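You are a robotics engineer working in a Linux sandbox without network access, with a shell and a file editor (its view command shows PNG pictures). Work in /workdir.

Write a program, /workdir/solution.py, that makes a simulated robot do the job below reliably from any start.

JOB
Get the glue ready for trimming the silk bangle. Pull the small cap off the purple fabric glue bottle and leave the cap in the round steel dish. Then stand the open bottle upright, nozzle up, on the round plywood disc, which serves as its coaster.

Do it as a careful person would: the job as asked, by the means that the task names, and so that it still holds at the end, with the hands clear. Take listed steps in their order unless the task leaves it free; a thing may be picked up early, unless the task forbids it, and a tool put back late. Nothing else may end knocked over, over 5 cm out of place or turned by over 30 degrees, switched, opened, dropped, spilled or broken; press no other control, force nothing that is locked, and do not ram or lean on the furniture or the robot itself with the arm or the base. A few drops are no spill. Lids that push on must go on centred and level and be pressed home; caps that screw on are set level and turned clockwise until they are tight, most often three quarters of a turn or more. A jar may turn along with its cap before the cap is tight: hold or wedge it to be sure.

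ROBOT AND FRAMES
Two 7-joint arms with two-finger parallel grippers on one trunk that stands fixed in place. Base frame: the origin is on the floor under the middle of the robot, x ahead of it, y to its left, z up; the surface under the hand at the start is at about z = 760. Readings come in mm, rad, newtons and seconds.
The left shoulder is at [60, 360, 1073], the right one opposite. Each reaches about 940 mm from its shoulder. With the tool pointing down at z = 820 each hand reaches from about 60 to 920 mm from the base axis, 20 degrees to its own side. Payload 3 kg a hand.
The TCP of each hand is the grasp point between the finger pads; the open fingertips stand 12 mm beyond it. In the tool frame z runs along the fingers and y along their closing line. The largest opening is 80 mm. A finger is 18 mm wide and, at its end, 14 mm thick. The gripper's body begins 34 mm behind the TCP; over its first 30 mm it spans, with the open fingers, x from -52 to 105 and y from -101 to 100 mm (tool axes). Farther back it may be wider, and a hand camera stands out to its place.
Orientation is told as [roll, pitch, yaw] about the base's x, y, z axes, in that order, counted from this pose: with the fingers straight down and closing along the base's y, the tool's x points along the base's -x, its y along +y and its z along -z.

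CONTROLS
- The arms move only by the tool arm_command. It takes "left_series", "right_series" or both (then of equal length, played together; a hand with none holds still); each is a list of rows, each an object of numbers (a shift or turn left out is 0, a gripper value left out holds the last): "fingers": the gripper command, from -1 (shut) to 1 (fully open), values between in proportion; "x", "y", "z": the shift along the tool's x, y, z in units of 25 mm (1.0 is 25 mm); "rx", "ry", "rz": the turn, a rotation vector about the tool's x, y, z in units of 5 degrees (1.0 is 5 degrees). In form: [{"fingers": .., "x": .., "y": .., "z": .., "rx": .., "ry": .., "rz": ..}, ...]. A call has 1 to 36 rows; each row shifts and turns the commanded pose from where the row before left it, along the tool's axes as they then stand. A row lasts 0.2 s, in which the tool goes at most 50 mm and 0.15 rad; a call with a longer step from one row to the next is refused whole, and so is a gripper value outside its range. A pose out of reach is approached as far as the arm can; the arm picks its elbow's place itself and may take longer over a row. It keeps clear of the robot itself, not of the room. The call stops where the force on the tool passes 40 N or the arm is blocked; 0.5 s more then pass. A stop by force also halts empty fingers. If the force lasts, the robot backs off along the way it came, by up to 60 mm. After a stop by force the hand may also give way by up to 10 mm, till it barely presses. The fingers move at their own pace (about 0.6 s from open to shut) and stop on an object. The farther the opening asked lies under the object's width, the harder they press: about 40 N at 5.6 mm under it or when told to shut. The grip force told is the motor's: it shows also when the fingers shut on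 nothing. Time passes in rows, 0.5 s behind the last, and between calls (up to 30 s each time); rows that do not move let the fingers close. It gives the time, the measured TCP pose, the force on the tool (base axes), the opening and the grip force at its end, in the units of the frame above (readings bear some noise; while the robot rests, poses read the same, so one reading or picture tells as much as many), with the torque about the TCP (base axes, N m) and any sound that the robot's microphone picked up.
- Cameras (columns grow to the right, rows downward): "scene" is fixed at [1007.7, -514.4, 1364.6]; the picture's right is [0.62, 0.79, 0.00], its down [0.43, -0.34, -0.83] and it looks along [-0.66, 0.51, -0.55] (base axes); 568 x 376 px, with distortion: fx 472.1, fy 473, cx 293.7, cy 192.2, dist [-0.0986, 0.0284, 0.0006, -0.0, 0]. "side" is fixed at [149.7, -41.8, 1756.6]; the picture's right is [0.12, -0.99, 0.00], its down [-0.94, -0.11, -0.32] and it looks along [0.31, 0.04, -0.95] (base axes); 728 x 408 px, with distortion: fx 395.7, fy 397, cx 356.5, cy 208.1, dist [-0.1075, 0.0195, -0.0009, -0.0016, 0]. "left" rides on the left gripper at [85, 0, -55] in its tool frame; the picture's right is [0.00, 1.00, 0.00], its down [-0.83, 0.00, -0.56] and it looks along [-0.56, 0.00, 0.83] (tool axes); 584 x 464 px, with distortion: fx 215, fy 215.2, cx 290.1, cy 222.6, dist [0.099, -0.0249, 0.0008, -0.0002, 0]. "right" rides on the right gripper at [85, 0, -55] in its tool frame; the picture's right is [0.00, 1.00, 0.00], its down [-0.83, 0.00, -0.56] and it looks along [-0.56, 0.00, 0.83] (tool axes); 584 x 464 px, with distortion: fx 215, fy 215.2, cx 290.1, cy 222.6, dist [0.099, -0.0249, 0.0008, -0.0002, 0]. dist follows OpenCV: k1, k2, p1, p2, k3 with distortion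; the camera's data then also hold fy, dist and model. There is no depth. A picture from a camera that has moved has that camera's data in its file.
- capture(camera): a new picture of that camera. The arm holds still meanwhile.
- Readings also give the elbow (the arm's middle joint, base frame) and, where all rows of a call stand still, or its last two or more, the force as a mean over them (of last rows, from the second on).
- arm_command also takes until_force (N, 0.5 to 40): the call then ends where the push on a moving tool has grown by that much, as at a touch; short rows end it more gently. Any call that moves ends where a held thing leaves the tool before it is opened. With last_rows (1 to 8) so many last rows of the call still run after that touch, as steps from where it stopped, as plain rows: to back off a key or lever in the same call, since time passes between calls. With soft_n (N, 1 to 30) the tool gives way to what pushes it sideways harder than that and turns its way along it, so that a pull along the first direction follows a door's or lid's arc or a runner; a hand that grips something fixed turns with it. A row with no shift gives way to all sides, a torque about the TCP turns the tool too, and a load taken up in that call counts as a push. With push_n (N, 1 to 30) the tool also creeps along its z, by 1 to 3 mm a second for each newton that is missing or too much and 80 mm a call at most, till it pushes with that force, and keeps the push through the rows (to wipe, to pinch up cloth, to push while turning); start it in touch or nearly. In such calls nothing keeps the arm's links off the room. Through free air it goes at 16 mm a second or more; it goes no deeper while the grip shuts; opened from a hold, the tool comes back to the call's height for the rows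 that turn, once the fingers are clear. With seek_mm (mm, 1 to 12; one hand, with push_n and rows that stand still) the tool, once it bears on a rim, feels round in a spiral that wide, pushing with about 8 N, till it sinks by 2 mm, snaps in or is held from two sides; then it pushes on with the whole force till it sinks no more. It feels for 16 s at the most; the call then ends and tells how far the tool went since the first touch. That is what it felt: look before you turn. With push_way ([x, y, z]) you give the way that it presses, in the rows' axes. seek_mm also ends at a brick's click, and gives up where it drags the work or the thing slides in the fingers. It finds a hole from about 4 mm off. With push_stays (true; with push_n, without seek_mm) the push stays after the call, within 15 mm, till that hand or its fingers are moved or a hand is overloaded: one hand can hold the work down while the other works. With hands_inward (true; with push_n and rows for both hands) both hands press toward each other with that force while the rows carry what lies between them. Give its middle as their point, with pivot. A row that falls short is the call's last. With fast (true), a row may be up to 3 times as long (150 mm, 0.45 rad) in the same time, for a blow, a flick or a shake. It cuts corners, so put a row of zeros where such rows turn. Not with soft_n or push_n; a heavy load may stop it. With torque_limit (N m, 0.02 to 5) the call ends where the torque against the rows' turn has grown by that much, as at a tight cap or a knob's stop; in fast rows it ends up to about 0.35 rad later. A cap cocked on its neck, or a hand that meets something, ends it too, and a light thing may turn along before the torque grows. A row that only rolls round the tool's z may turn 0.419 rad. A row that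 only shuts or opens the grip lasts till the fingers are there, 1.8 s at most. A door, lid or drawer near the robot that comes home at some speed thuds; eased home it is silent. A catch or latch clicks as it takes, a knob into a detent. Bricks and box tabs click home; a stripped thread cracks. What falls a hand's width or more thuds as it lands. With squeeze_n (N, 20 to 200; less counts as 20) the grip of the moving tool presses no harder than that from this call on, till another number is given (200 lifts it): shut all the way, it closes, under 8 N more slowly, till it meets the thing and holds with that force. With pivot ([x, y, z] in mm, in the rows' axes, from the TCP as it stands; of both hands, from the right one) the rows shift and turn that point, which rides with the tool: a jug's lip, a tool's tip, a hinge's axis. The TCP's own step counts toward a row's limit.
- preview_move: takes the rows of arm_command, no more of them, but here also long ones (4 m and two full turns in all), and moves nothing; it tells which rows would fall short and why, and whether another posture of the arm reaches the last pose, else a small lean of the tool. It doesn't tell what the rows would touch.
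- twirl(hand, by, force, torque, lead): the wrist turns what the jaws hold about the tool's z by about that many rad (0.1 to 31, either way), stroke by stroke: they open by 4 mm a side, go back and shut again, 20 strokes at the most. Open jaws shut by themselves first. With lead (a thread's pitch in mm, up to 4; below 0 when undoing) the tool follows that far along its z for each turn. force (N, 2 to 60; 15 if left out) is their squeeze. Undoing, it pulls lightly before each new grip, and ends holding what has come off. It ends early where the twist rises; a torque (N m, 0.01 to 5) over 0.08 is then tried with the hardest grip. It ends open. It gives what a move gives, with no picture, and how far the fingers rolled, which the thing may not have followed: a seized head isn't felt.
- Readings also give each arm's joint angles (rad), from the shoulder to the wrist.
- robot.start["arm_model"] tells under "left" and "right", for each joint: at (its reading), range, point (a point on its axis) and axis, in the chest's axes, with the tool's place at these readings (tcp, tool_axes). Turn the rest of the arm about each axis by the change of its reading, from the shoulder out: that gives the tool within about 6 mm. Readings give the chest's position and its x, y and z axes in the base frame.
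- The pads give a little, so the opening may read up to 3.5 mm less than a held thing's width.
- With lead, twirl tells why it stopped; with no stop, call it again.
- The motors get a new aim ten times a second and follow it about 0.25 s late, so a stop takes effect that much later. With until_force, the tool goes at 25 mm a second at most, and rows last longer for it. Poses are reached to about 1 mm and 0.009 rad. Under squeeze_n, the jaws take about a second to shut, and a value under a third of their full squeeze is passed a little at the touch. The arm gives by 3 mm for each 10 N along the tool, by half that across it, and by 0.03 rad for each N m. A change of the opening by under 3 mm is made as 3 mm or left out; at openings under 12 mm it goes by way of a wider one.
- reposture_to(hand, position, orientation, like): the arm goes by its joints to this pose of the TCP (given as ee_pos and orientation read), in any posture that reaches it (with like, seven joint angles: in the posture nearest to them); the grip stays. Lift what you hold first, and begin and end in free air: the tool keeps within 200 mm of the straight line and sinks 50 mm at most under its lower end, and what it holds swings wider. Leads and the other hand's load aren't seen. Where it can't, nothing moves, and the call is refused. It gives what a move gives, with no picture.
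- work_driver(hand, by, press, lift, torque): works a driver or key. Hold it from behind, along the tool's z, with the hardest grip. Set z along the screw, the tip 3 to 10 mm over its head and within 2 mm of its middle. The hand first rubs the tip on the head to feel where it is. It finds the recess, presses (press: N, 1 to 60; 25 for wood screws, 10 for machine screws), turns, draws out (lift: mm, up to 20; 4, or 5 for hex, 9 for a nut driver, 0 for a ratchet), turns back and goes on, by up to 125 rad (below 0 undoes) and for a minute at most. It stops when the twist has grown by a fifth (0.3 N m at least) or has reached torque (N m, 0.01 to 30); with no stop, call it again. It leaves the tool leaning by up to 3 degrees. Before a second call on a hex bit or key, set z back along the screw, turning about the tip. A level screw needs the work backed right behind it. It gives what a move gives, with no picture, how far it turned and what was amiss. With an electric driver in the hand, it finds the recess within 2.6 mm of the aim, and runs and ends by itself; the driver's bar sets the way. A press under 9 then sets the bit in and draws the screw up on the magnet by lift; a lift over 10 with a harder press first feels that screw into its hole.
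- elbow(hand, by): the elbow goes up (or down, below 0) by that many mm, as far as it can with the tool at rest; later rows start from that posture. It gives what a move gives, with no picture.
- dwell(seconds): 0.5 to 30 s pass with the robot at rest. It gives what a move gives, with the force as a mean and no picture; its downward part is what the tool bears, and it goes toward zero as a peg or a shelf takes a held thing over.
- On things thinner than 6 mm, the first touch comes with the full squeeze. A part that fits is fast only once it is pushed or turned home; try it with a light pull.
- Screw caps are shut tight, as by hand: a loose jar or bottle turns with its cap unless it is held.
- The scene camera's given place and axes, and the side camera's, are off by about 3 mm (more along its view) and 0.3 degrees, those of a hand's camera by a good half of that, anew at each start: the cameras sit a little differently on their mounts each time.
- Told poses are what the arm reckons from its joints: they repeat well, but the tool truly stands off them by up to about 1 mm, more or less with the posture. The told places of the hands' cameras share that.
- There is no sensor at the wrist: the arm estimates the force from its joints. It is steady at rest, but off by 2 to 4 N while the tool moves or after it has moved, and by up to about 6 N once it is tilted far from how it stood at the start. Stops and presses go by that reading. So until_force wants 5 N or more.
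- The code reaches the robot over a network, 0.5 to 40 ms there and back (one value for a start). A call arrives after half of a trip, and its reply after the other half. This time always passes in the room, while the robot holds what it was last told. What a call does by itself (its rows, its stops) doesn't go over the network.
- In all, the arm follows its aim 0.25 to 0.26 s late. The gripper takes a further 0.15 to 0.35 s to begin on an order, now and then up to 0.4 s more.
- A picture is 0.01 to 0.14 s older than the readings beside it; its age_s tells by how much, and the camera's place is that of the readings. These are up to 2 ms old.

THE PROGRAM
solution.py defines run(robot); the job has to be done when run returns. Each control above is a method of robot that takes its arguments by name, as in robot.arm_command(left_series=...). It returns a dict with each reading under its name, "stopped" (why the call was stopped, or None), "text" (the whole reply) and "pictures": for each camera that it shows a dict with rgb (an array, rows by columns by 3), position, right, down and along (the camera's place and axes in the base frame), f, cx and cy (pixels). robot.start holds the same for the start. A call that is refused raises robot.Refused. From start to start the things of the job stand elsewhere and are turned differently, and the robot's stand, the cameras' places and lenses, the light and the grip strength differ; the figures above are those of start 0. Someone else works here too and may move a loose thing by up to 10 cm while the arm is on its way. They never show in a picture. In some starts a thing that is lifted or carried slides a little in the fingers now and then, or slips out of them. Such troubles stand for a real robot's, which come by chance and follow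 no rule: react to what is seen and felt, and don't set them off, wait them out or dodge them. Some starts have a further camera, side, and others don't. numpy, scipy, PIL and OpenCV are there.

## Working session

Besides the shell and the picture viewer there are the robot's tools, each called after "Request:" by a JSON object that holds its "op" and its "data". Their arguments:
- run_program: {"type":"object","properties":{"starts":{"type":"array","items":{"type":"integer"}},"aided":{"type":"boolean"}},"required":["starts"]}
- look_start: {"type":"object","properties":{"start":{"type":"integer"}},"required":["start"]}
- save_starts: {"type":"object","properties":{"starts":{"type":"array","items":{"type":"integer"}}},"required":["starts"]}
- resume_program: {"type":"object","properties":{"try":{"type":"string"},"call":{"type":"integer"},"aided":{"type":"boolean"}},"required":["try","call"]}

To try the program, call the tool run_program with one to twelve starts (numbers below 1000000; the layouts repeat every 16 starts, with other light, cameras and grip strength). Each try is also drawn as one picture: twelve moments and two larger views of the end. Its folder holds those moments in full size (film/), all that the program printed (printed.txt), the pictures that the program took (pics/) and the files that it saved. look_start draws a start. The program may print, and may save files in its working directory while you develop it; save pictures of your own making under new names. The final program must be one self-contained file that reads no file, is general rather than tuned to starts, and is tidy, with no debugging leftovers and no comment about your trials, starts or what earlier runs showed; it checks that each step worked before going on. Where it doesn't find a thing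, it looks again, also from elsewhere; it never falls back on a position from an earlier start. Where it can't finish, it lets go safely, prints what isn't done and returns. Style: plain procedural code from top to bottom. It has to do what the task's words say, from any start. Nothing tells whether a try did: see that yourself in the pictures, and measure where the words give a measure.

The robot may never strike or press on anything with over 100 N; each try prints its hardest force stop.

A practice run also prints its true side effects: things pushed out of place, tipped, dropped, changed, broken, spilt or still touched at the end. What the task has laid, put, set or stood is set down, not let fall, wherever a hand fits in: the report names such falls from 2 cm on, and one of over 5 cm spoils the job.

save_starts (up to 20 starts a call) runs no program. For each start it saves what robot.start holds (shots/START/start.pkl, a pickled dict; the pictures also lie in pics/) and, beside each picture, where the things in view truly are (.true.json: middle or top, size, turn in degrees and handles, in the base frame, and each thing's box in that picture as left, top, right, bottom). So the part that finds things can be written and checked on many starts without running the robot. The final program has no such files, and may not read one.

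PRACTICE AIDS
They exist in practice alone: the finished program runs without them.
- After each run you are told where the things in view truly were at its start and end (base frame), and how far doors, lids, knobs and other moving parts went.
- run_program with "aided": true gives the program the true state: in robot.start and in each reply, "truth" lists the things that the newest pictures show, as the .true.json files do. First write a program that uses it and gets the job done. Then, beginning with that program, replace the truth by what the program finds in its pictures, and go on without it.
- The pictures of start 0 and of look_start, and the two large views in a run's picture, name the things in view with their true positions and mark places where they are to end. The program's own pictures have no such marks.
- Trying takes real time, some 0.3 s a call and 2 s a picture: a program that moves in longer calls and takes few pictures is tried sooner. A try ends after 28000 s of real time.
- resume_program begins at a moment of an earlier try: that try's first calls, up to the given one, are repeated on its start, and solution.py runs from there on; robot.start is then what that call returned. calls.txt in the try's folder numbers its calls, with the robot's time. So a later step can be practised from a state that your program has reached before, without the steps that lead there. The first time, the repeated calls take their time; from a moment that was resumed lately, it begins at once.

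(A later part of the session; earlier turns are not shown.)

```bash
cd /workdir; cat dev/p1_head.py dev/p2_see.py
```

```text
"""Uncap the fabric glue, leave the cap in the steel dish and stand the bottle on the plywood disc.

The right hand picks the bottle up and holds it upright. The left hand pulls the cap off, sets it
into the dish and then watches while the right hand stands the bottle on the disc.
Lengths are in mm, in the base frame unless a comment says otherwise.
"""
import cv2
import numpy as np
from scipy.optimize import minimize
from scipy.spatial.transform import Rotation

UP = np.array([0.0, 0.0, 1.0])
TABLE = 760.0
WORK_AREA = (260.0, 850.0, -520.0, 520.0)  # x from, x to, y from, y to

# The bottle and its cap, as stacks of cones: (from, radius, to, radius, colour) along the axis.
PURPLE, WHITE = 1, 2
BOTTLE_RADIUS, CAP_MIDDLE = 19.0, 136.0
BODY = [(0, 19, 1.5, 19, WHITE), (1.5, 19, 92, 19, PURPLE), (92, 19, 98, 19, WHITE),
        (98, 19, 102.5, 17, WHITE), (102.5, 17, 106, 11.5, WHITE), (106, 12, 119, 12, WHITE)]
CAPPED_BOTTLE = np.array(BODY + [(119, 12, 121, 8, WHITE), (121, 7, 151, 4.3, PURPLE)])
OPEN_BOTTLE = np.array(BODY + [(119, 12, 121, 8, WHITE), (121, 5.5, 146, 1.6, WHITE)])
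LOOSE_CAP = np.array([(-15, 7, 15, 4.3, PURPLE)])
CAP_RADIUS = 6.0

# The round things: radius and height of the upper edge; inside it, the range of log(blue / red)
# and the most that log(brightness) varies.
DISH = {"name": "steel dish", "radius": 47.5, "top": TABLE + 31, "tint": (-0.5, 0.4), "contrast": 3.0}
DISC = {"name": "plywood disc", "radius": 30.0, "top": TABLE + 3, "tint": (-0.9, -0.08), "contrast": 0.5}
DISH_FLOOR = TABLE + 5

# A hand's attitude is (yaw, pitch) in degrees, as its orientation reads, with no roll.
TOOL_DOWN = np.diag([-1.0, 1.0, -1.0])
LEAST_YAW = {"left": -200.0, "right": -110.0}  # yaws count on from here, as the wrist can turn
SIDEWAYS_YAW = -90.0      # the right hand with the upright bottle points to the left
CAP_ATTITUDE = (90.0, 65.0)
WATCH_ATTITUDE = (-65.0, -30.0)
TRAVEL_HEIGHT = 1010.0    # a hand up here clears the standing bottle
CARRY_HEIGHT = TABLE + 50  # the bottle's bottom up here clears the dish
GRIP_HEIGHT = 79.0        # from the bottle's bottom to the pads
GRIP_SLANT = 12.0         # leaning toward the nozzle keeps the wrist off the table when upright
SQUEEZE = 40.0
WIDTHS = {"left": (6.0, 17.0), "right": (32.0, 43.0)}  # openings on the cap and on the bottle

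readings = {}  # the robot's latest readings
known = {}     # what has been seen and done so far


class Trouble(Exception):
    """A step didn't go as planned; the job goes on from what the robot sees next."""


class NotFound(Exception):
    """A thing wasn't seen from anywhere."""


# ---------------------------------------------------------------- geometry

def unit(vector):
    return vector / np.linalg.norm(vector)


def turn(axis, degrees):
    return Rotation.from_euler(axis, degrees, degrees=True).as_matrix()


def heading(degrees):
    return turn("z", degrees)[:, 0]


def bearing(vector):
    return np.degrees(np.arctan2(vector[1], vector[0]))


def angle(first, second):
    return np.degrees(np.arccos(np.clip(unit(first) @ unit(second), -1, 1)))


def at_height(point, z):
    return np.array([point[0], point[1], z])


def apart(first, second):
    """Distance between two points as seen from above."""
    return np.hypot(first[0] - second[0], first[1] - second[1])


def in_work_area(point):
    return WORK_AREA[0] < point[0] < WORK_AREA[1] and WORK_AREA[2] < point[1] < WORK_AREA[3]


# ---------------------------------------------------------------- pictures

def ramp(values, low, high):
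    return np.clip((values - low) / (high - low), 0, 1)


def make_view(picture):
    """A picture with its camera's data and with maps of the colours that matter."""
    rgb = cv2.GaussianBlur(picture["rgb"].astype(np.float32), (0, 0), 0.7) + 8
    red = np.log(rgb[..., 0] / rgb[..., 1])
    blue = np.log(rgb[..., 2] / rgb[..., 1])
    purple = ramp(np.minimum(np.minimum(red + 0.12, blue - 0.05), blue - red + 0.25), 0.05, 0.2)
    green = ramp(-red, 0.08, 0.24)
    # What each pixel says for a purple or a white part lying on it. Grey says nothing, as it may
    # be shade or a finger in front; taking off the local mean lets the edges decide.
    evidence = {}
    for colour, votes in ((PURPLE, purple - green), (WHITE, -purple - green)):
        votes = votes - 0.85 * cv2.GaussianBlur(votes, (0, 0), 6)
        evidence[colour] = cv2.resize(votes, None, fx=2, fy=2)
    view = {key: np.asarray(picture[key], float) for key in ("position", "right", "down", "along")}
    view["lens"] = np.array([[picture["f"], 0, picture["cx"]],
                             [0, picture.get("fy", picture["f"]), picture["cy"]], [0, 0, 1]])
    view["dist"] = np.asarray(picture.get("dist", np.zeros(5)), float)
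    view.update(red=red, tint=blue - red, light=np.log(rgb[..., 1]), purple=purple, green=green,
                evidence=evidence)
    return view


def project(view, points):
    offset = points - view["position"]
    depth = np.maximum(offset @ view["along"], 1.0)
    x = np.clip(offset @ view["right"] / depth, -1.5, 1.5)
    y = np.clip(offset @ view["down"] / depth, -1.5, 1.5)
    k1, k2, p1, p2, k3 = view["dist"]
    r2 = x * x + y * y
    gain = 1 + r2 * (k1 + r2 * (k2 + r2 * k3))
    bent = np.stack([x * gain + 2 * p1 * x * y + p2 * (r2 + 2 * x * x),
                     y * gain + 2 * p2 * x * y + p1 * (r2 + 2 * y * y)], axis=-1)
    return bent * np.diag(view["lens"])[:2] + view["lens"][:2, 2]


def unproject(view, pixel, z):
    """The point at height z that a pixel shows, or None if its ray doesn't go down to it."""
    x, y = cv2.undistortPoints(np.array([[pixel]], float), view["lens"], view["dist"])[0, 0]
    ray = view["along"] + x * view["right"] + y * view["down"]
    if ray[2] > -0.1 or view["position"][2] < z:
        return None
    return view["position"] + ray * (z - view["position"][2]) / ray[2]


def sample(view, name, points):
    """A colour map's values at a two-dimensional array of points; 0 outside the picture."""
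    return cv2.remap(view[name], project(view, points).astype(np.float32), None, cv2.INTER_LINEAR)


def pixel_size(view, point):
    return np.linalg.norm(point - view["position"]) / view["lens"][0, 0]


# ---------------------------------------------------------------- finding the dish and the disc

def fit_rim(view, thing, centre):
    """Fit a round thing's edge against the green table: its centre and the share of edge seen."""
    angles = np.linspace(0, 2 * np.pi, 60, endpoint=False)
    spokes = np.stack([np.cos(angles), np.sin(angles), 0 * angles], axis=1)
    terms = np.column_stack([spokes[:, :2], np.ones(len(angles))])  # shift in x, in y, swelling
    pixel = max(1.0, pixel_size(view, centre))
    tolerance = 1.0 + 0.5 * pixel
    for reach in (11.0, 8.0):
        radii = thing["radius"] + np.arange(-reach, reach + 0.1, 0.5)
        red = sample(view, "red", centre + spokes[:, None] * radii[:, None])
        red = cv2.GaussianBlur(red, (0, 0), pixel, sigmaY=0.5)
        fall = red[:, :-4] - red[:, 4:]
        edge = radii[2:-2][fall.argmax(axis=1)] - thing["radius"]
        clear = fall.max(axis=1) > 0.05 / pixel
        solved = np.zeros(3)
        for width in np.geomspace(reach, tolerance, 8):
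            weighted = terms.T * clear / (1 + ((edge - terms @ solved) / width) ** 4)
            solved = np.linalg.solve(weighted @ terms + np.diag([0.1, 0.1, 2]), weighted @ edge)
        centre = centre + [solved[0], solved[1], 0]
    if not -2.5 < solved[2] < 2.5 + 1.5 * pixel:  # blur makes bright things look a little larger
        return centre, 0.0
    return centre, np.mean(clear & (abs(edge - terms @ solved) < tolerance))


def round_sightings(view, thing):
    """Places where one view shows a round thing of the right size and look, with their merit."""
    step = 3.0
    x, y = np.meshgrid(np.arange(WORK_AREA[0] - 60, WORK_AREA[1] + 60, step),
                       np.arange(WORK_AREA[2] - 60, WORK_AREA[3] + 60, step))
    grid = np.stack([x, y, np.full_like(x, thing["top"])], axis=-1)
    green, tint, light = (sample(view, name, grid) for name in ("green", "tint", "light"))
    inner = (1 - green) * ((light > 0) & (tint > thing["tint"][0]) & (tint < thing["tint"][1]))
    offsets = np.arange(-20, 21) * step
    beyond = np.hypot(*np.meshgrid(offsets, offsets)) - thing["radius"]
    inside, around = beyond < -2, (beyond > 4) & (beyond < 11)
    score = (cv2.filter2D(inner, -1, inside / inside.sum())
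             * cv2.filter2D(green, -1, around / around.sum()))
    sightings = []
    for _ in range(5):
        peak = np.unravel_index(score.argmax(), score.shape)
        if score[peak] < 0.3:
            break
        centre, share = fit_rim(view, thing, grid[peak])
        distance = np.hypot(x - centre[0], y - centre[1])
        dark, bright = np.percentile(light[distance < thing["radius"] - 6], [15, 85])
        if share > 0.55 and bright - dark < thing["contrast"] and in_work_area(centre):
            sightings.append((share * score[peak], centre))
        score[distance < thing["radius"]] = 0
    return sightings


def find_round(views, thing):
    """Centre of the dish's or the disc's top, by the views' joint vote; None if none shows it."""
    sightings = [(merit, centre, pixel_size(view, centre))
                 for view in views for merit, centre in round_sightings(view, thing)]
    best_vote, best = 0.45, None
    for _, centre, _ in sightings:
        group = [other for other in sightings if apart(other[1], centre) < 15]
        vote = sum(merit for merit, _, _ in group)
        if vote > best_vote:
            best_vote = vote
            best = np.average([other for _, other, _ in group], axis=0,
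                              weights=[merit / pixel ** 2 for merit, _, pixel in group])
    return best


# ---------------------------------------------------------------- finding the bottle and the cap

def draw(view, shape, base, axis):
    """A shape's colours as the view would show them, at double size, with their window in it."""
    across = unit(np.cross(axis, view["position"] - base) + 1e-6)
    angles = np.linspace(0, 2 * np.pi, 20, endpoint=False)
    ring = np.outer(np.cos(angles), across) + np.outer(np.sin(angles), np.cross(axis, across))
    points = base + shape[:, [0, 2], None, None] * axis + shape[:, [1, 3], None, None] * ring
    pixels = 2 * project(view, points).reshape(len(shape), -1, 2) + 0.5
    size = view["evidence"][PURPLE].shape[::-1]
    low = np.clip(pixels.min(axis=(0, 1)).astype(int) - 1, 0, np.subtract(size, 1))
    high = np.clip(pixels.max(axis=(0, 1)).astype(int) + 2, low + 1, size)
    canvas = np.zeros((high - low)[::-1], np.uint8)
    eye = (view["position"] - base) @ axis
    for part in np.argsort(-np.maximum(shape[:, 0] - eye, eye - shape[:, 2])):
        hull = cv2.convexHull(np.round((pixels[part] - low) * 16).astype(np.int32))
        cv2.fillConvexPoly(canvas, hull, int(shape[part, 4]), shift=4)
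    return canvas, (slice(low[1], high[1]), slice(low[0], high[0]))


def support(views, shape, base, axis):
    """How much the views' colours speak for a shape in this pose."""
    total = 0.0
    for view in views:
        canvas, window = draw(view, shape, base, axis)
        for colour in (PURPLE, WHITE):
            total += view["evidence"][colour][window][canvas == colour].sum()
    return total


def purple_share(view, shape, base, axis):
    """The share of a shape's purple parts that is purple in the view, less the share that is green."""
    canvas, window = draw(view, shape, base, axis)
    rows, columns = np.nonzero(canvas == PURPLE)
    if len(rows) < 80:
        return 0.0
    pixels = (rows + window[0].start) // 2, (columns + window[1].start) // 2
    return np.mean(view["purple"][pixels] - view["green"][pixels])


def fit_shape(views, shape, pose_of, steps, stiffness=0.0):
    """Vary pose_of's parameters about zero till the shape fits best: (support, base, axis)."""
    def cost(x):
        return np.sum(stiffness * x * x) - support(views, shape, *pose_of(x * steps))

    x = np.zeros(len(steps))
    for size in (1.0, -0.5):
        simplex = x + size * np.vstack([np.zeros(len(x)), np.eye(len(x))])
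        x = minimize(cost, x, method="Nelder-Mead", options={
            "initial_simplex": simplex, "xatol": 0.02, "fatol": 5, "maxfev": 80 * len(x)}).x
    return (-cost(x), *pose_of(x * steps))


def fit_lying(views, shape, middle, offset):
    """Fit a shape lying level, whose point at offset along its axis is near middle."""
    def pose_at(yaw, x=0.0, y=0.0):
        return middle + [x, y, 0] - offset * heading(yaw), heading(yaw)

    first = max(range(0, 360, 15), key=lambda yaw: support(views, shape, *pose_at(yaw)))
    fits = [fit_shape(views, shape, lambda p, yaw=yaw: pose_at(yaw + p[2], p[0], p[1]), [5, 5, 8])
            for yaw in (first, first + 180)]
    return max(fits, key=lambda fit: fit[0])


def fit_standing(views, shape, base):
    """Fit a shape standing upright near base."""
    return fit_shape(views, shape, lambda p: (base + [p[0], p[1], 0], UP), [6, 6])


def purple_spots(views, z, least, most):
    """Places at height z of the purple patches whose area in mm^2 is within the limits."""
    spots = []
    for view in views:
        mask = cv2.morphologyEx((view["purple"] > 0.5).astype(np.uint8), cv2.MORPH_CLOSE,
                                np.ones((3, 3), np.uint8))
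        count, _, stats, centroids = cv2.connectedComponentsWithStats(mask)
        for label in range(1, count):
            point = unproject(view, centroids[label], z)
            if point is None or not in_work_area(point) or stats[label, cv2.CC_STAT_AREA] < 12:
                continue
            scale = (point - view["position"]) @ view["along"] / view["lens"][0, 0]
            area = stats[label, cv2.CC_STAT_AREA] * scale ** 2
            if least < area < most and all(apart(point, other) > 8 for other in spots):
                spots.append(point)
    return spots


def best_fit(views, shape, fits, least_share):
    """The best of the fits that some view clearly shows: (base, axis), or None."""
    for _, base, axis in sorted(fits, key=lambda fit: -fit[0]):
        if max(purple_share(view, shape, base, axis) for view in views) > least_share:
            return base, axis
    return None


def find_bottle(views, shape):
    """The bottle, lying or standing on the table: (middle of its bottom, way to its nozzle)."""
    label_middle = 46.0
    fits = [fit_lying(views, shape, spot, label_middle)
            for spot in purple_spots(views, TABLE + BOTTLE_RADIUS, 600, 9000)]
    fits += [fit_standing(views, shape, at_height(spot, TABLE + 1))
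             for spot in purple_spots(views, TABLE + label_middle, 400, 9000)]
    return best_fit(views, shape, fits, 0.55)


def find_cap(views, floor):
    """The loose cap, lying on a floor of that height: (its middle, way to its tip)."""
    fits = [fit_lying(views, LOOSE_CAP, spot, 0.0)
            for spot in purple_spots(views, floor + CAP_RADIUS, 100, 650)]
    return best_fit(views, LOOSE_CAP, fits, 0.6)


def fit_held(views, shape, base, axis, tcp, tool):
    """Fit the bottle between the pads of a hand, beginning at the pose that it last had there."""
    reach = (tcp - base) @ axis
    gripped, closing = base + reach * axis, tool[:, 1]
    across = unit(np.cross(axis, closing))

    def pose_of(p):
        way = unit(axis + np.radians(p[2]) * across + np.radians(p[4]) * closing)
        return gripped + p[0] * axis + p[1] * across + p[3] * closing - reach * way, way

    # The pads let it slide and swing between them, but not toward either of them.
    return fit_shape(views, shape, pose_of, np.array([5, 4, 5, 2, 1.5]),
                     stiffness=np.array([8, 8, 8, 30, 150]))[1:]


def measure_room(views):
    """A grid over the table in front of the robot, and each point's distance from anything on it."""
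    step = 5.0
    x, y = np.meshgrid(np.arange(*WORK_AREA[:2], step), np.arange(*WORK_AREA[2:], step))
    grid = np.stack([x, y, np.full_like(x, TABLE)], axis=-1)
    green = np.max([cv2.blur(sample(view, "green", grid), (3, 3)) for view in views], axis=0)
    bare = np.pad((green > 0.4).astype(np.uint8), 1)
    return x, y, step * cv2.distanceTransform(bare, cv2.DIST_L2, 5)[1:-1, 1:-1]
```

```bash
cd /workdir; cat dev/p3_move.py
```

```text
# ---------------------------------------------------------------- moving the hands

def tool_axes(yaw, pitch, roll=0.0):
    return turn("xyz", [roll, pitch, yaw]) @ TOOL_DOWN


def position_of(hand):
    return np.array(readings[hand + "_ee_pos"], float)


def attitude_of(hand):
    """(yaw, pitch, roll) in degrees."""
    roll, pitch, yaw = np.degrees(readings[hand + "_orientation"])
    return np.array([(yaw - LEAST_YAW[hand]) % 360 + LEAST_YAW[hand], pitch, roll])


def tool_of(hand):
    return tool_axes(*attitude_of(hand))


def holds(hand):
    """Whether the left hand has the cap, or the right hand the bottle."""
    least, most = WIDTHS[hand]
    return least < readings[hand + "_grip_width"] < most and readings[hand + "_finger_force"] > 5


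def look(robot, *cameras):
    return [make_view(robot.capture(camera=camera)["pictures"][camera]) for camera in cameras]


def look_everywhere(robot):
    return look(robot, *robot.start["pictures"])


def command(robot, hand, rows, **options):
    """Play rows on one hand. Returns whether they ended at a touch that was asked for."""
    held = [side for side in WIDTHS if holds(side) and not (side == hand and "fingers" in rows[0])]
    readings.update(robot.arm_command(**{hand + "_series": rows}, **options))
    stop = readings["stopped"] or ""
    for side in held:
        if not holds(side):
            raise Trouble(f"the {side} hand lost what it held")
    if stop and "as much as was asked" not in stop:
        raise Trouble(stop)
    return bool(stop)


def move(robot, hand, position, attitude=None, step=30.0, **options):
    """Go in a straight line while turning evenly, and settle. Returns whether a touch ended it."""
    start, first = position_of(hand), attitude_of(hand)
    last = first if attitude is None else np.array([*attitude, 0.0])
    count = int(max(np.linalg.norm(position - start) / step, np.linalg.norm(last - first) / 6)) + 1
    tools = [tool_axes(*angles) for angles in np.linspace(first, last, count + 1)]
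    rows = []
    for before, after in zip(tools, tools[1:]):
        shift = before.T @ (position - start) / count / 25
        twist = Rotation.from_matrix(before.T @ after).as_rotvec(degrees=True) / 5
        rows.append(dict(zip(("x", "y", "z", "rx", "ry", "rz"), map(float, [*shift, *twist]))))
    rows += [{}, {}]
    for begin in range(0, len(rows), 36):
        if command(robot, hand, rows[begin:begin + 36], **options):
            return True
    miss = Rotation.from_matrix(tools[-1].T @ tool_of(hand)).magnitude()
    if np.linalg.norm(position - position_of(hand)) > 8 or miss > 0.08:
        raise Trouble(f"the {hand} hand fell short of its aim")
    return False


def open_to(robot, hand, width):
    if abs(readings[hand + "_grip_width"] - width) > 3 or holds(hand):
        command(robot, hand, [{"fingers": width / 40 - 1}, {}])


def shut(robot, hand):
    """Shut the fingers. Returns whether they got the thing."""
    command(robot, hand, [{"fingers": -1}, {}, {}], squeeze_n=SQUEEZE)
    return holds(hand)


def back_off(robot, hand, distance):
    move(robot, hand, position_of(hand) - distance * tool_of(hand)[:, 2], step=20)


def travel(robot, hand, position, attitude=(0.0, 0.0)):
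    """Go up, across and down, so that the hand passes over all that stands on the table."""
    if position_of(hand)[2] < TRAVEL_HEIGHT - 30:
        move(robot, hand, at_height(position_of(hand), TRAVEL_HEIGHT))
    move(robot, hand, at_height(position, max(position[2], TRAVEL_HEIGHT)), attitude, step=40)
    if position[2] < TRAVEL_HEIGHT:
        move(robot, hand, position, attitude)


def held_bottle():
    """The bottle in the right hand as last seen there: (middle of its bottom, way to its nozzle)."""
    base, axis = known["hold"]
    return position_of("right") + tool_of("right") @ base, tool_of("right") @ axis


def note_hold(base, axis):
    known["hold"] = tool_of("right").T @ (base - position_of("right")), tool_of("right").T @ axis


def grip_slant():
    """By how many degrees the right hand points down when the bottle in it is upright."""
    axis = known["hold"][1]
    return np.degrees(np.arctan2(-axis[2], axis[0]))


def carry(robot, bottom, **options):
    """Bring the held bottle's bottom to a point, as upright as a hand pointing down allows."""
    attitude = SIDEWAYS_YAW, 90 - max(grip_slant(), 6.0)
    position = bottom - tool_axes(*attitude) @ known["hold"][0]
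    return move(robot, "right", position, attitude, **options)


def make_way_for(robot, hand, point):
    """Take the other hand out to its own side if it is near where this one is to work."""
    if hand == "right":
        if position_of("left")[1] < min(point[1] + 320, 580) or position_of("left")[2] < 950:
            travel(robot, "left", np.array([450, np.clip(point[1] + 350, 350, 600), 1040]))
    elif holds("right"):
        if position_of("right")[1] > max(point[1] - 225, -430):
            carry(robot, np.array([position_of("right")[0], max(point[1] - 250, -450), CARRY_HEIGHT]))
    elif position_of("right")[1] > max(point[1] - 320, -530):
        travel(robot, "right", np.array([450, np.clip(point[1] - 350, -550, -250), 1040]))


def search(robot, hand, finder, around, name):
    """Look for a thing with all cameras, then with one hand's camera from places round a point."""
    found = finder(look_everywhere(robot))
    for ahead, aside in ((0, 0), (0, 200), (130, 0), (0, -200), (130, 300), (130, -300), (-90, 100)):
        if found is not None:
            return found
        inward = 1 if hand == "right" else -1
        station = np.array([np.clip(around[0] + ahead, 400, 700),
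                            inward * np.clip(inward * (around[1] + aside), -480, 220), TRAVEL_HEIGHT])
        make_way_for(robot, hand, station)
        travel(robot, hand, station)
        found = finder(look_everywhere(robot))
    if found is None:
        raise NotFound(f"the {name} is nowhere to be seen")
    return found
```

```bash
cd /workdir; cat dev/p4_job.py; cat dev/dbg.py
```

```text
# ---------------------------------------------------------------- the bottle

def bottle_shape():
    return OPEN_BOTTLE if known["cap off"] else CAPPED_BOTTLE


def free_spot(wish):
    """A place on the table near the wished one, within both hands' reach, with room round it."""
    x, y, room = known["room"]
    for thing in (DISH, DISC):
        centre = known[thing["name"]]
        room = np.minimum(room, np.hypot(x - centre[0], y - centre[1]) - thing["radius"])
    score = np.minimum(room, 120) - 0.25 * np.hypot(x - wish[0], y - wish[1])
    score[(x < 440) | (x > 640) | (y < -280) | (y > 100)] = -np.inf
    best = np.unravel_index(score.argmax(), score.shape)
    return np.array([x[best], y[best], TABLE])


def bottle_grasp(base, axis, height):
    """Where and in what attitude the right hand takes the bottle, camera on the nozzle's side."""
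    if axis[2] > 0.7:
        return base + height * axis, (SIDEWAYS_YAW, 90 - GRIP_SLANT)
    yaw = (bearing(-axis) + 60) % 360 - 60
    if yaw > 210:  # beyond the wrist's range: take it the other way round, only to turn it
        return base + 55 * axis, (yaw - 180, 0.0)
    return base + height * axis, (yaw, -GRIP_SLANT)


def close_in_on_bottle(robot, base, axis, height):
    """Bring the right hand near the bottle, following it until two close looks agree."""
    near = False
    for _ in range(6):
        grasp, attitude = bottle_grasp(base, axis, height)
        stand_off = grasp - (65 if near else 130) * tool_axes(*attitude)[:, 2]
        make_way_for(robot, "right", grasp)
        (move if near else travel)(robot, "right", stand_off, attitude)
        found = find_bottle(look(robot, "right"), bottle_shape())
        if found is None:
            raise Trouble("the bottle is no longer where it was seen")
        shift, swing = np.linalg.norm(found[0] - base), angle(found[1], axis)
        base, axis = found
        known["bottle"] = base
        if near and shift < 5 and swing < 4:
            return base, axis
        near = shift < 20 and swing < 10 and abs(bottle_grasp(base, axis, height)[1][0] - attitude[0]) < 20
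    raise Trouble("the bottle doesn't lie still")


def pick_up_bottle(robot):
    """Find the bottle on the table, take it and lift it."""
    open_to(robot, "right", 80)
    base, axis = search(robot, "right", lambda views: find_bottle(views, bottle_shape()),
                        known["bottle"], "glue bottle")
    # If something was in the fingers' way before, try with a narrower hand at another place.
    height, width = ((GRIP_HEIGHT, 60), (GRIP_HEIGHT + 5, 50), (GRIP_HEIGHT - 12, 50))[known["misses"] % 3]
    base, axis = close_in_on_bottle(robot, base, axis, height)
    grasp, attitude = bottle_grasp(base, axis, height)
    way = tool_axes(*attitude)[:, 2]
    open_to(robot, "right", width)
    move(robot, "right", grasp - 45 * way, attitude)
    move(robot, "right", grasp, attitude, step=3, until_force=7)
    if np.linalg.norm(position_of("right") - grasp) > 7:
        known["misses"] += 1
        raise Trouble("something is in the way of the fingers")
    if not shut(robot, "right"):
        raise Trouble("the fingers missed the bottle")
    note_hold(base, axis)
    if known["hold"][1][0] < 0:
        turn_bottle_round(robot, attitude[0])
        return
    move(robot, "right", at_height(grasp, CARRY_HEIGHT + height + 5), attitude, step=15)
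    if attitude[0] > 30:
        move(robot, "right", position_of("right"), (0.0, attitude[1]))


def turn_bottle_round(robot, yaw):
    """Lay the bottle, held the wrong way round, on a free spot with its nozzle in a handier way."""
    spot = at_height(free_spot(position_of("right")), TABLE + BOTTLE_RADIUS)
    make_way_for(robot, "right", spot)
    move(robot, "right", position_of("right") + 50 * UP, step=15)
    move(robot, "right", spot + 50 * UP, (150.0, 0.0))
    move(robot, "right", spot + 12 * UP)
    move(robot, "right", spot - 2 * UP, step=2, until_force=6)
    known["bottle"] = spot
    open_to(robot, "right", 60)
    back_off(robot, "right", 100)


def hold_bottle(robot):
    """See to it that the right hand holds the bottle."""
    for _ in range(3):
        if not holds("right"):
            pick_up_bottle(robot)
    if not holds("right"):
        raise Trouble("the bottle isn't in the hand")


def check_hold(views):
    """Measure how the bottle sits in the right hand now. Returns how far it slid, at either end."""
    before = held_bottle()
    base, axis = fit_held(views, bottle_shape(), *before, position_of("right"), tool_of("right"))
    note_hold(base, axis)
    known["bottle"] = base
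    return max(np.linalg.norm(base + at * axis - before[0] - at * before[1]) for at in (0, CAP_MIDDLE))


def set_bottle_down(robot, point):
    """Lower the upright bottle on to a point until it touches, let go and draw back."""
    carry(robot, point + 10 * UP, step=10)
    for depth in (4, 8, 12):
        touched = carry(robot, point - depth * UP, step=1.5, until_force=6)
        if touched and held_bottle()[0][2] < point[2] + 5:
            break
    known["bottle"] = point
    open_to(robot, "right", 70)
    back_off(robot, "right", 50)
    move(robot, "right", position_of("right") - 50 * tool_of("right")[:, 2] + 40 * UP)


def regrip_if_askew(robot):
    """If the bottle has slid too far to work with, stand it on the table to take it anew."""
    base, axis = known["hold"]
    if not (-2 < grip_slant() < 24 and 62 < -base @ axis < 92):
        spot = free_spot(position_of("right"))
        make_way_for(robot, "right", spot)
        carry(robot, at_height(spot, CARRY_HEIGHT))
        set_bottle_down(robot, spot)
        raise Trouble("the bottle slid in the fingers and is taken anew")


# ---------------------------------------------------------------- step 1: pull the cap off

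def cap_is_on(view):
    base, axis = held_bottle()
    return purple_share(view, LOOSE_CAP, base + CAP_MIDDLE * axis, axis) > 0.2


def held_cap():
    base, axis = held_bottle()
    return base + CAP_MIDDLE * axis


def pull_cap_off(robot):
    hold_bottle(robot)
    spot = at_height(free_spot([530, min(0, known[DISH["name"]][1] - 250)]), CARRY_HEIGHT)
    make_way_for(robot, "right", spot)
    carry(robot, spot)
    known["cap"] = spot
    views = look(robot, "right")
    check_hold(views)
    if not cap_is_on(views[0]):
        known["cap off"] = True
        return
    regrip_if_askew(robot)
    way = tool_axes(*CAP_ATTITUDE)[:, 2]
    move(robot, "left", held_cap() - 130 * way, CAP_ATTITUDE)
    check_hold(look(robot, "left", "right"))
    regrip_if_askew(robot)
    carry(robot, spot)
    open_to(robot, "left", 36)
    move(robot, "left", held_cap() - 50 * way, CAP_ATTITUDE)
    check_hold(look(robot, "left", "right"))
    move(robot, "left", held_cap() - 30 * way, CAP_ATTITUDE)
    move(robot, "left", held_cap(), CAP_ATTITUDE, step=4, until_force=8)
    if np.linalg.norm(held_cap() - position_of("left")) > 5 or not shut(robot, "left"):
        raise Trouble("the fingers missed the cap")
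    move(robot, "left", position_of("left") + 33 * held_bottle()[1], CAP_ATTITUDE, step=3)
    move(robot, "left", position_of("left") + [0, 120, 0], CAP_ATTITUDE, step=20)
    if cap_is_on(look(robot, "right")[0]):
        raise Trouble("the cap is still on the bottle")
    known["cap off"] = True


# ---------------------------------------------------------------- step 2: leave the cap in the dish

def find_loose_cap(views):
    """The cap in the dish or on the table: (its middle, way to its tip), or None."""
    dish = find_round(views, DISH)
    dish = known[DISH["name"]] = known[DISH["name"]] if dish is None else dish
    cap = find_cap(views, DISH_FLOOR)
    if cap is not None and apart(cap[0], dish) < DISH["radius"] - 10:
        return cap
    return find_cap(views, TABLE)


def pick_up_cap(robot):
    """Find the fallen cap and take it with the left hand."""
    open_to(robot, "left", 80)
    middle, axis = search(robot, "left", find_loose_cap, known["cap"], "cap")
    for _ in range(5):
        attitude = (bearing(axis) + 135) % 180 - 135, 0.0
        make_way_for(robot, "left", middle)
        (move if apart(position_of("left"), middle) < 40 else travel)(robot, "left", middle + 75 * UP, attitude)
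        found = find_loose_cap(look(robot, "left"))
        if found is None:
            raise Trouble("the cap is no longer where it was seen")
        still = apart(found[0], middle) < 3 and angle(found[1], axis) < 10
        middle, axis = found
        known["cap"] = middle
        if still:
            break
    open_to(robot, "left", 24)
    move(robot, "left", middle + 40 * UP, attitude)
    if move(robot, "left", middle + 8 * UP, attitude, step=2, until_force=6):
        back_off(robot, "left", 2)
    if not shut(robot, "left"):
        raise Trouble("the fingers missed the fallen cap")
    move(robot, "left", position_of("left") + 70 * UP, step=15)


def locate_dish(robot):
    """Hold the left hand low over the dish, following the dish until it is right below."""
    dish = known[DISH["name"]]
    close = False
    for _ in range(7):
        make_way_for(robot, "left", dish)
        known["cap"] = dish
        aim = dish + 30 * UP if close else dish + [70, 0, 90]
        move(robot, "left", aim, (0.0, 0.0))
        found = find_round(look(robot, "left"), DISH)
        if found is None and close:
            close = False
            continue
        if found is None:
            found = search(robot, "left", lambda views: find_round(views, DISH), dish, DISH["name"])
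        shift = apart(found, dish)
        if close and shift < 6:
            return dish
        dish = known[DISH["name"]] = found
        close = shift < 30
    raise Trouble("the dish doesn't stay in place")


def leave_cap_in_dish(robot):
    if not holds("left"):
        pick_up_cap(robot)
    dish = locate_dish(robot)
    move(robot, "left", at_height(dish, DISH_FLOOR + 32), (0.0, 0.0), step=4, until_force=7)
    if move(robot, "left", at_height(dish, DISH_FLOOR + 17), (0.0, 0.0), step=1.5, until_force=6):
        back_off(robot, "left", 2)
    if position_of("left")[2] > DISH_FLOOR + 27:
        back_off(robot, "left", 50)
        raise Trouble("the hand met something above the dish's floor")
    open_to(robot, "left", 22)
    back_off(robot, "left", 50)
    move(robot, "left", dish + [40, 0, 100], (0.0, 0.0))
    cap = search(robot, "left", find_loose_cap, dish, "cap")
    known["cap"] = cap[0]
    if apart(cap[0], known[DISH["name"]]) > DISH["radius"] - 10:
        raise Trouble("the cap isn't in the dish")
    known["cap in dish"] = True


# ---------------------------------------------------------------- step 3: stand the bottle on the disc

def disc_near(view, centre):
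    """The disc's centre if it is still near the given one, though the bottle hides part of it."""
    found, share = fit_rim(view, DISC, centre)
    return found if share > 0.4 and apart(found, centre) < 8 else None


def bring_bottle_over_disc(robot):
    """Hold the bottle just above the disc while the left hand watches. Returns the disc's centre."""
    disc = known[DISC["name"]]
    for _ in range(5):
        post = at_height(disc - 115 * heading(WATCH_ATTITUDE[0]), TABLE + 165)
        if position_of("left")[1] < max(disc[1], position_of("right")[1]) + 95:
            make_way_for(robot, "right", max(disc, position_of("right"), key=lambda point: point[1]))
        carry(robot, at_height(disc, CARRY_HEIGHT))
        open_to(robot, "left", 80)
        (move if apart(position_of("left"), post) < 60 else travel)(robot, "left", post, WATCH_ATTITUDE)
        views = look(robot, "left", "right")
        check_hold(views)
        regrip_if_askew(robot)
        found = find_round(views[:1], DISC)
        if found is None:
            found = search(robot, "left", lambda views: find_round(views, DISC), disc, DISC["name"])
        shift, disc = apart(found, disc), found
        known[DISC["name"]] = disc
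        if shift < 25 and apart(position_of("left"), post) < 10:
            carry(robot, disc + 15 * UP, step=10)
            views = look(robot, "left", "right")
            check_hold(views)
            if disc_near(views[0], disc) is not None:
                return disc
            carry(robot, at_height(disc, CARRY_HEIGHT))
    raise Trouble("the disc doesn't stay in place")


def stand_bottle_on_disc(robot):
    hold_bottle(robot)
    disc = bring_bottle_over_disc(robot)
    set_bottle_down(robot, disc)
    views = look(robot, "left", "right")
    _, base, axis = fit_standing(views, OPEN_BOTTLE, disc)
    seen = disc_near(views[0], disc)
    if purple_share(views[0], OPEN_BOTTLE, base, axis) < 0.5:
        raise Trouble("the bottle didn't stay standing")
    if seen is None or apart(base, seen) > DISC["radius"] - BOTTLE_RADIUS:
        raise Trouble("the bottle isn't wholly on the disc")
    known["bottle on disc"] = True


# ---------------------------------------------------------------- the job

def survey(robot):
    """Look over the table from above and note where the things are."""
    travel(robot, "left", np.array([450.0, 260.0, 1060.0]))
    travel(robot, "right", np.array([450.0, -160.0, 1060.0]))
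    views = look_everywhere(robot)
    known["room"] = measure_room(views)
    known["bottle"] = np.array([600.0, 0.0, TABLE])
    for thing in (DISH, DISC):
        centre = find_round(views, thing)
        if centre is None:
            centre = search(robot, "left", lambda views: find_round(views, thing),
                            known["bottle"] - [100, 0, 0], thing["name"])
        known[thing["name"]] = centre
    known["surveyed"] = True


def get_clear(robot):
    """Open the hands that hold nothing and draw them out from wherever they are."""
    readings.update(robot.dwell(seconds=1.5))
    if holds("left") and not known["cap off"]:
        if holds("right") and not cap_is_on(look(robot, "right")[0]):
            known["cap off"] = True
        else:
            open_to(robot, "left", 36)
    for hand in ("left", "right"):
        if not holds(hand) and position_of(hand)[2] < TRAVEL_HEIGHT - 10:
            open_to(robot, hand, max(readings[hand + "_grip_width"], 24 if hand == "left" else 60))
            back_off(robot, hand, 80)
    if holds("left") and attitude_of("left")[1] > 45 and apart(position_of("left"), position_of("right")) < 100:
        move(robot, "left", position_of("left") + 20 * UP, step=10)
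        back_off(robot, "left", 110)


def put_everything_down(robot):
    """Set whatever is still held on the table."""
    if holds("left"):
        spot = free_spot(position_of("left"))
        make_way_for(robot, "left", spot)
        travel(robot, "left", spot + 40 * UP)
        move(robot, "left", spot + 17 * UP, step=2, until_force=6)
        open_to(robot, "left", 30)
        back_off(robot, "left", 100)
    if holds("right"):
        spot = free_spot(position_of("right") - [0, 150, 0])
        make_way_for(robot, "right", spot)
        carry(robot, at_height(spot, CARRY_HEIGHT))
        set_bottle_down(robot, spot)


def withdraw(robot):
    """Put down what is held and lift both hands clear of the things."""
    for _ in range(3):
        try:
            put_everything_down(robot)
            for hand, outward in (("left", 60), ("right", -20)):
                move(robot, hand, at_height(position_of(hand), TRAVEL_HEIGHT) + [0, outward, 0])
            return
        except (Trouble, robot.Refused) as trouble:
            print("While withdrawing:", trouble)


STEPS = (("surveyed", survey, "find the things"),
         ("cap off", pull_cap_off, "pull the cap off the bottle"),
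         ("cap in dish", leave_cap_in_dish, "leave the cap in the steel dish"),
         ("bottle on disc", stand_bottle_on_disc, "stand the bottle on the plywood disc"))


def run(robot):
    readings.update(robot.start)
    known.clear()
    known.update({goal: False for goal, _, _ in STEPS}, misses=0)
    setbacks = 0
    for goal, step, _ in STEPS:
        troubled = False
        while not known[goal] and setbacks < 15:
            try:
                if troubled:
                    get_clear(robot)
                if not known[goal]:
                    step(robot)
            except (Trouble, robot.Refused) as trouble:
                print("Trying again:", trouble)
                troubled = True
                setbacks += 1
            except NotFound as reason:
                print("Giving up:", reason)
                break
        if not known[goal]:
            break
    withdraw(robot)
    undone = [words for goal, _, words in STEPS if not known[goal]]
    print("Not done: " + "; ".join(undone) if undone else "The job is done.")


# ======== debug wrapper (logs only)
import pickle as _pk, sys as _sys
_run=run
_LOG=[]; _T={}; _F=[None]
def _w(*a): print(*a,file=_F[0],flush=True)
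def _who():
    f=_sys._getframe(2); n=[]
    while f and f.f_code.co_name!='run':
        if f.f_code.co_name not in('command','move','look','<listcomp>'): n.append(f.f_code.co_name)
        f=f.f_back
    return '<'.join(n[:2])
def _r(v): return np.round(np.asarray(v,float),0).astype(int).tolist()
class _Spy:
    def __init__(s,r): s.r=r; s.start=r.start; s.Refused=r.Refused; s.n=0
    def __getattr__(s,name):
        def call(**kw):
            if 'HOOK' in globals(): HOOK(s,name,kw,_who())
            out=getattr(s.r,name)(**kw); s.n+=1
            for t in out.get('truth',[]): _T[t['name']]=t
            if name=='capture':
                c=kw['camera']; _LOG.append((_who(),c,out,{k:v for k,v in readings.items() if k not in('pictures','truth')},dict(_T)))
                _w(s.n,'  pic',c,_who(),[(t['name'][-4:],_r(t['centre']),t['tilt']) for t in out.get('truth',[]) if t['name'] in('fabric glue bottle','glue cap','steel dish','plywood pendant disc')])
            elif name=='arm_command':
                h='left' if 'left_series' in kw else 'right'
                _w(s.n,out['t'],h[0].upper(),_who(),_r(out[h+'_ee_pos']),_r(np.degrees(out[h+'_orientation'])),'F',_r(out[h+'_wrist_force']),'w',out['left_grip_width'],out['right_grip_width'],'q',np.round(out[h+'_joint angles'],1).tolist(),out.get('heard',''),(out['stopped'] or '')[:110])
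            else: _w(s.n,name)
            return out
        return call
_note=note_hold
def note_hold(base,axis):
    _note(base,axis); b=_T.get('fabric glue bottle')
    _w('    hold h=%.1f slant=%.1f'%(-known['hold'][0]@known['hold'][1],grip_slant()),b and 'err %s tilt %.1f/%d'%(np.round(base+73*axis-b['centre'],1),angle(axis,UP),b['tilt']))
def run(robot):
    _F[0]=open('dbg.txt','w'); _LOG.clear(); _T.clear()
    try: _run(_Spy(robot))
    finally: _pk.dump(_LOG,open('log.pkl','wb'))
```

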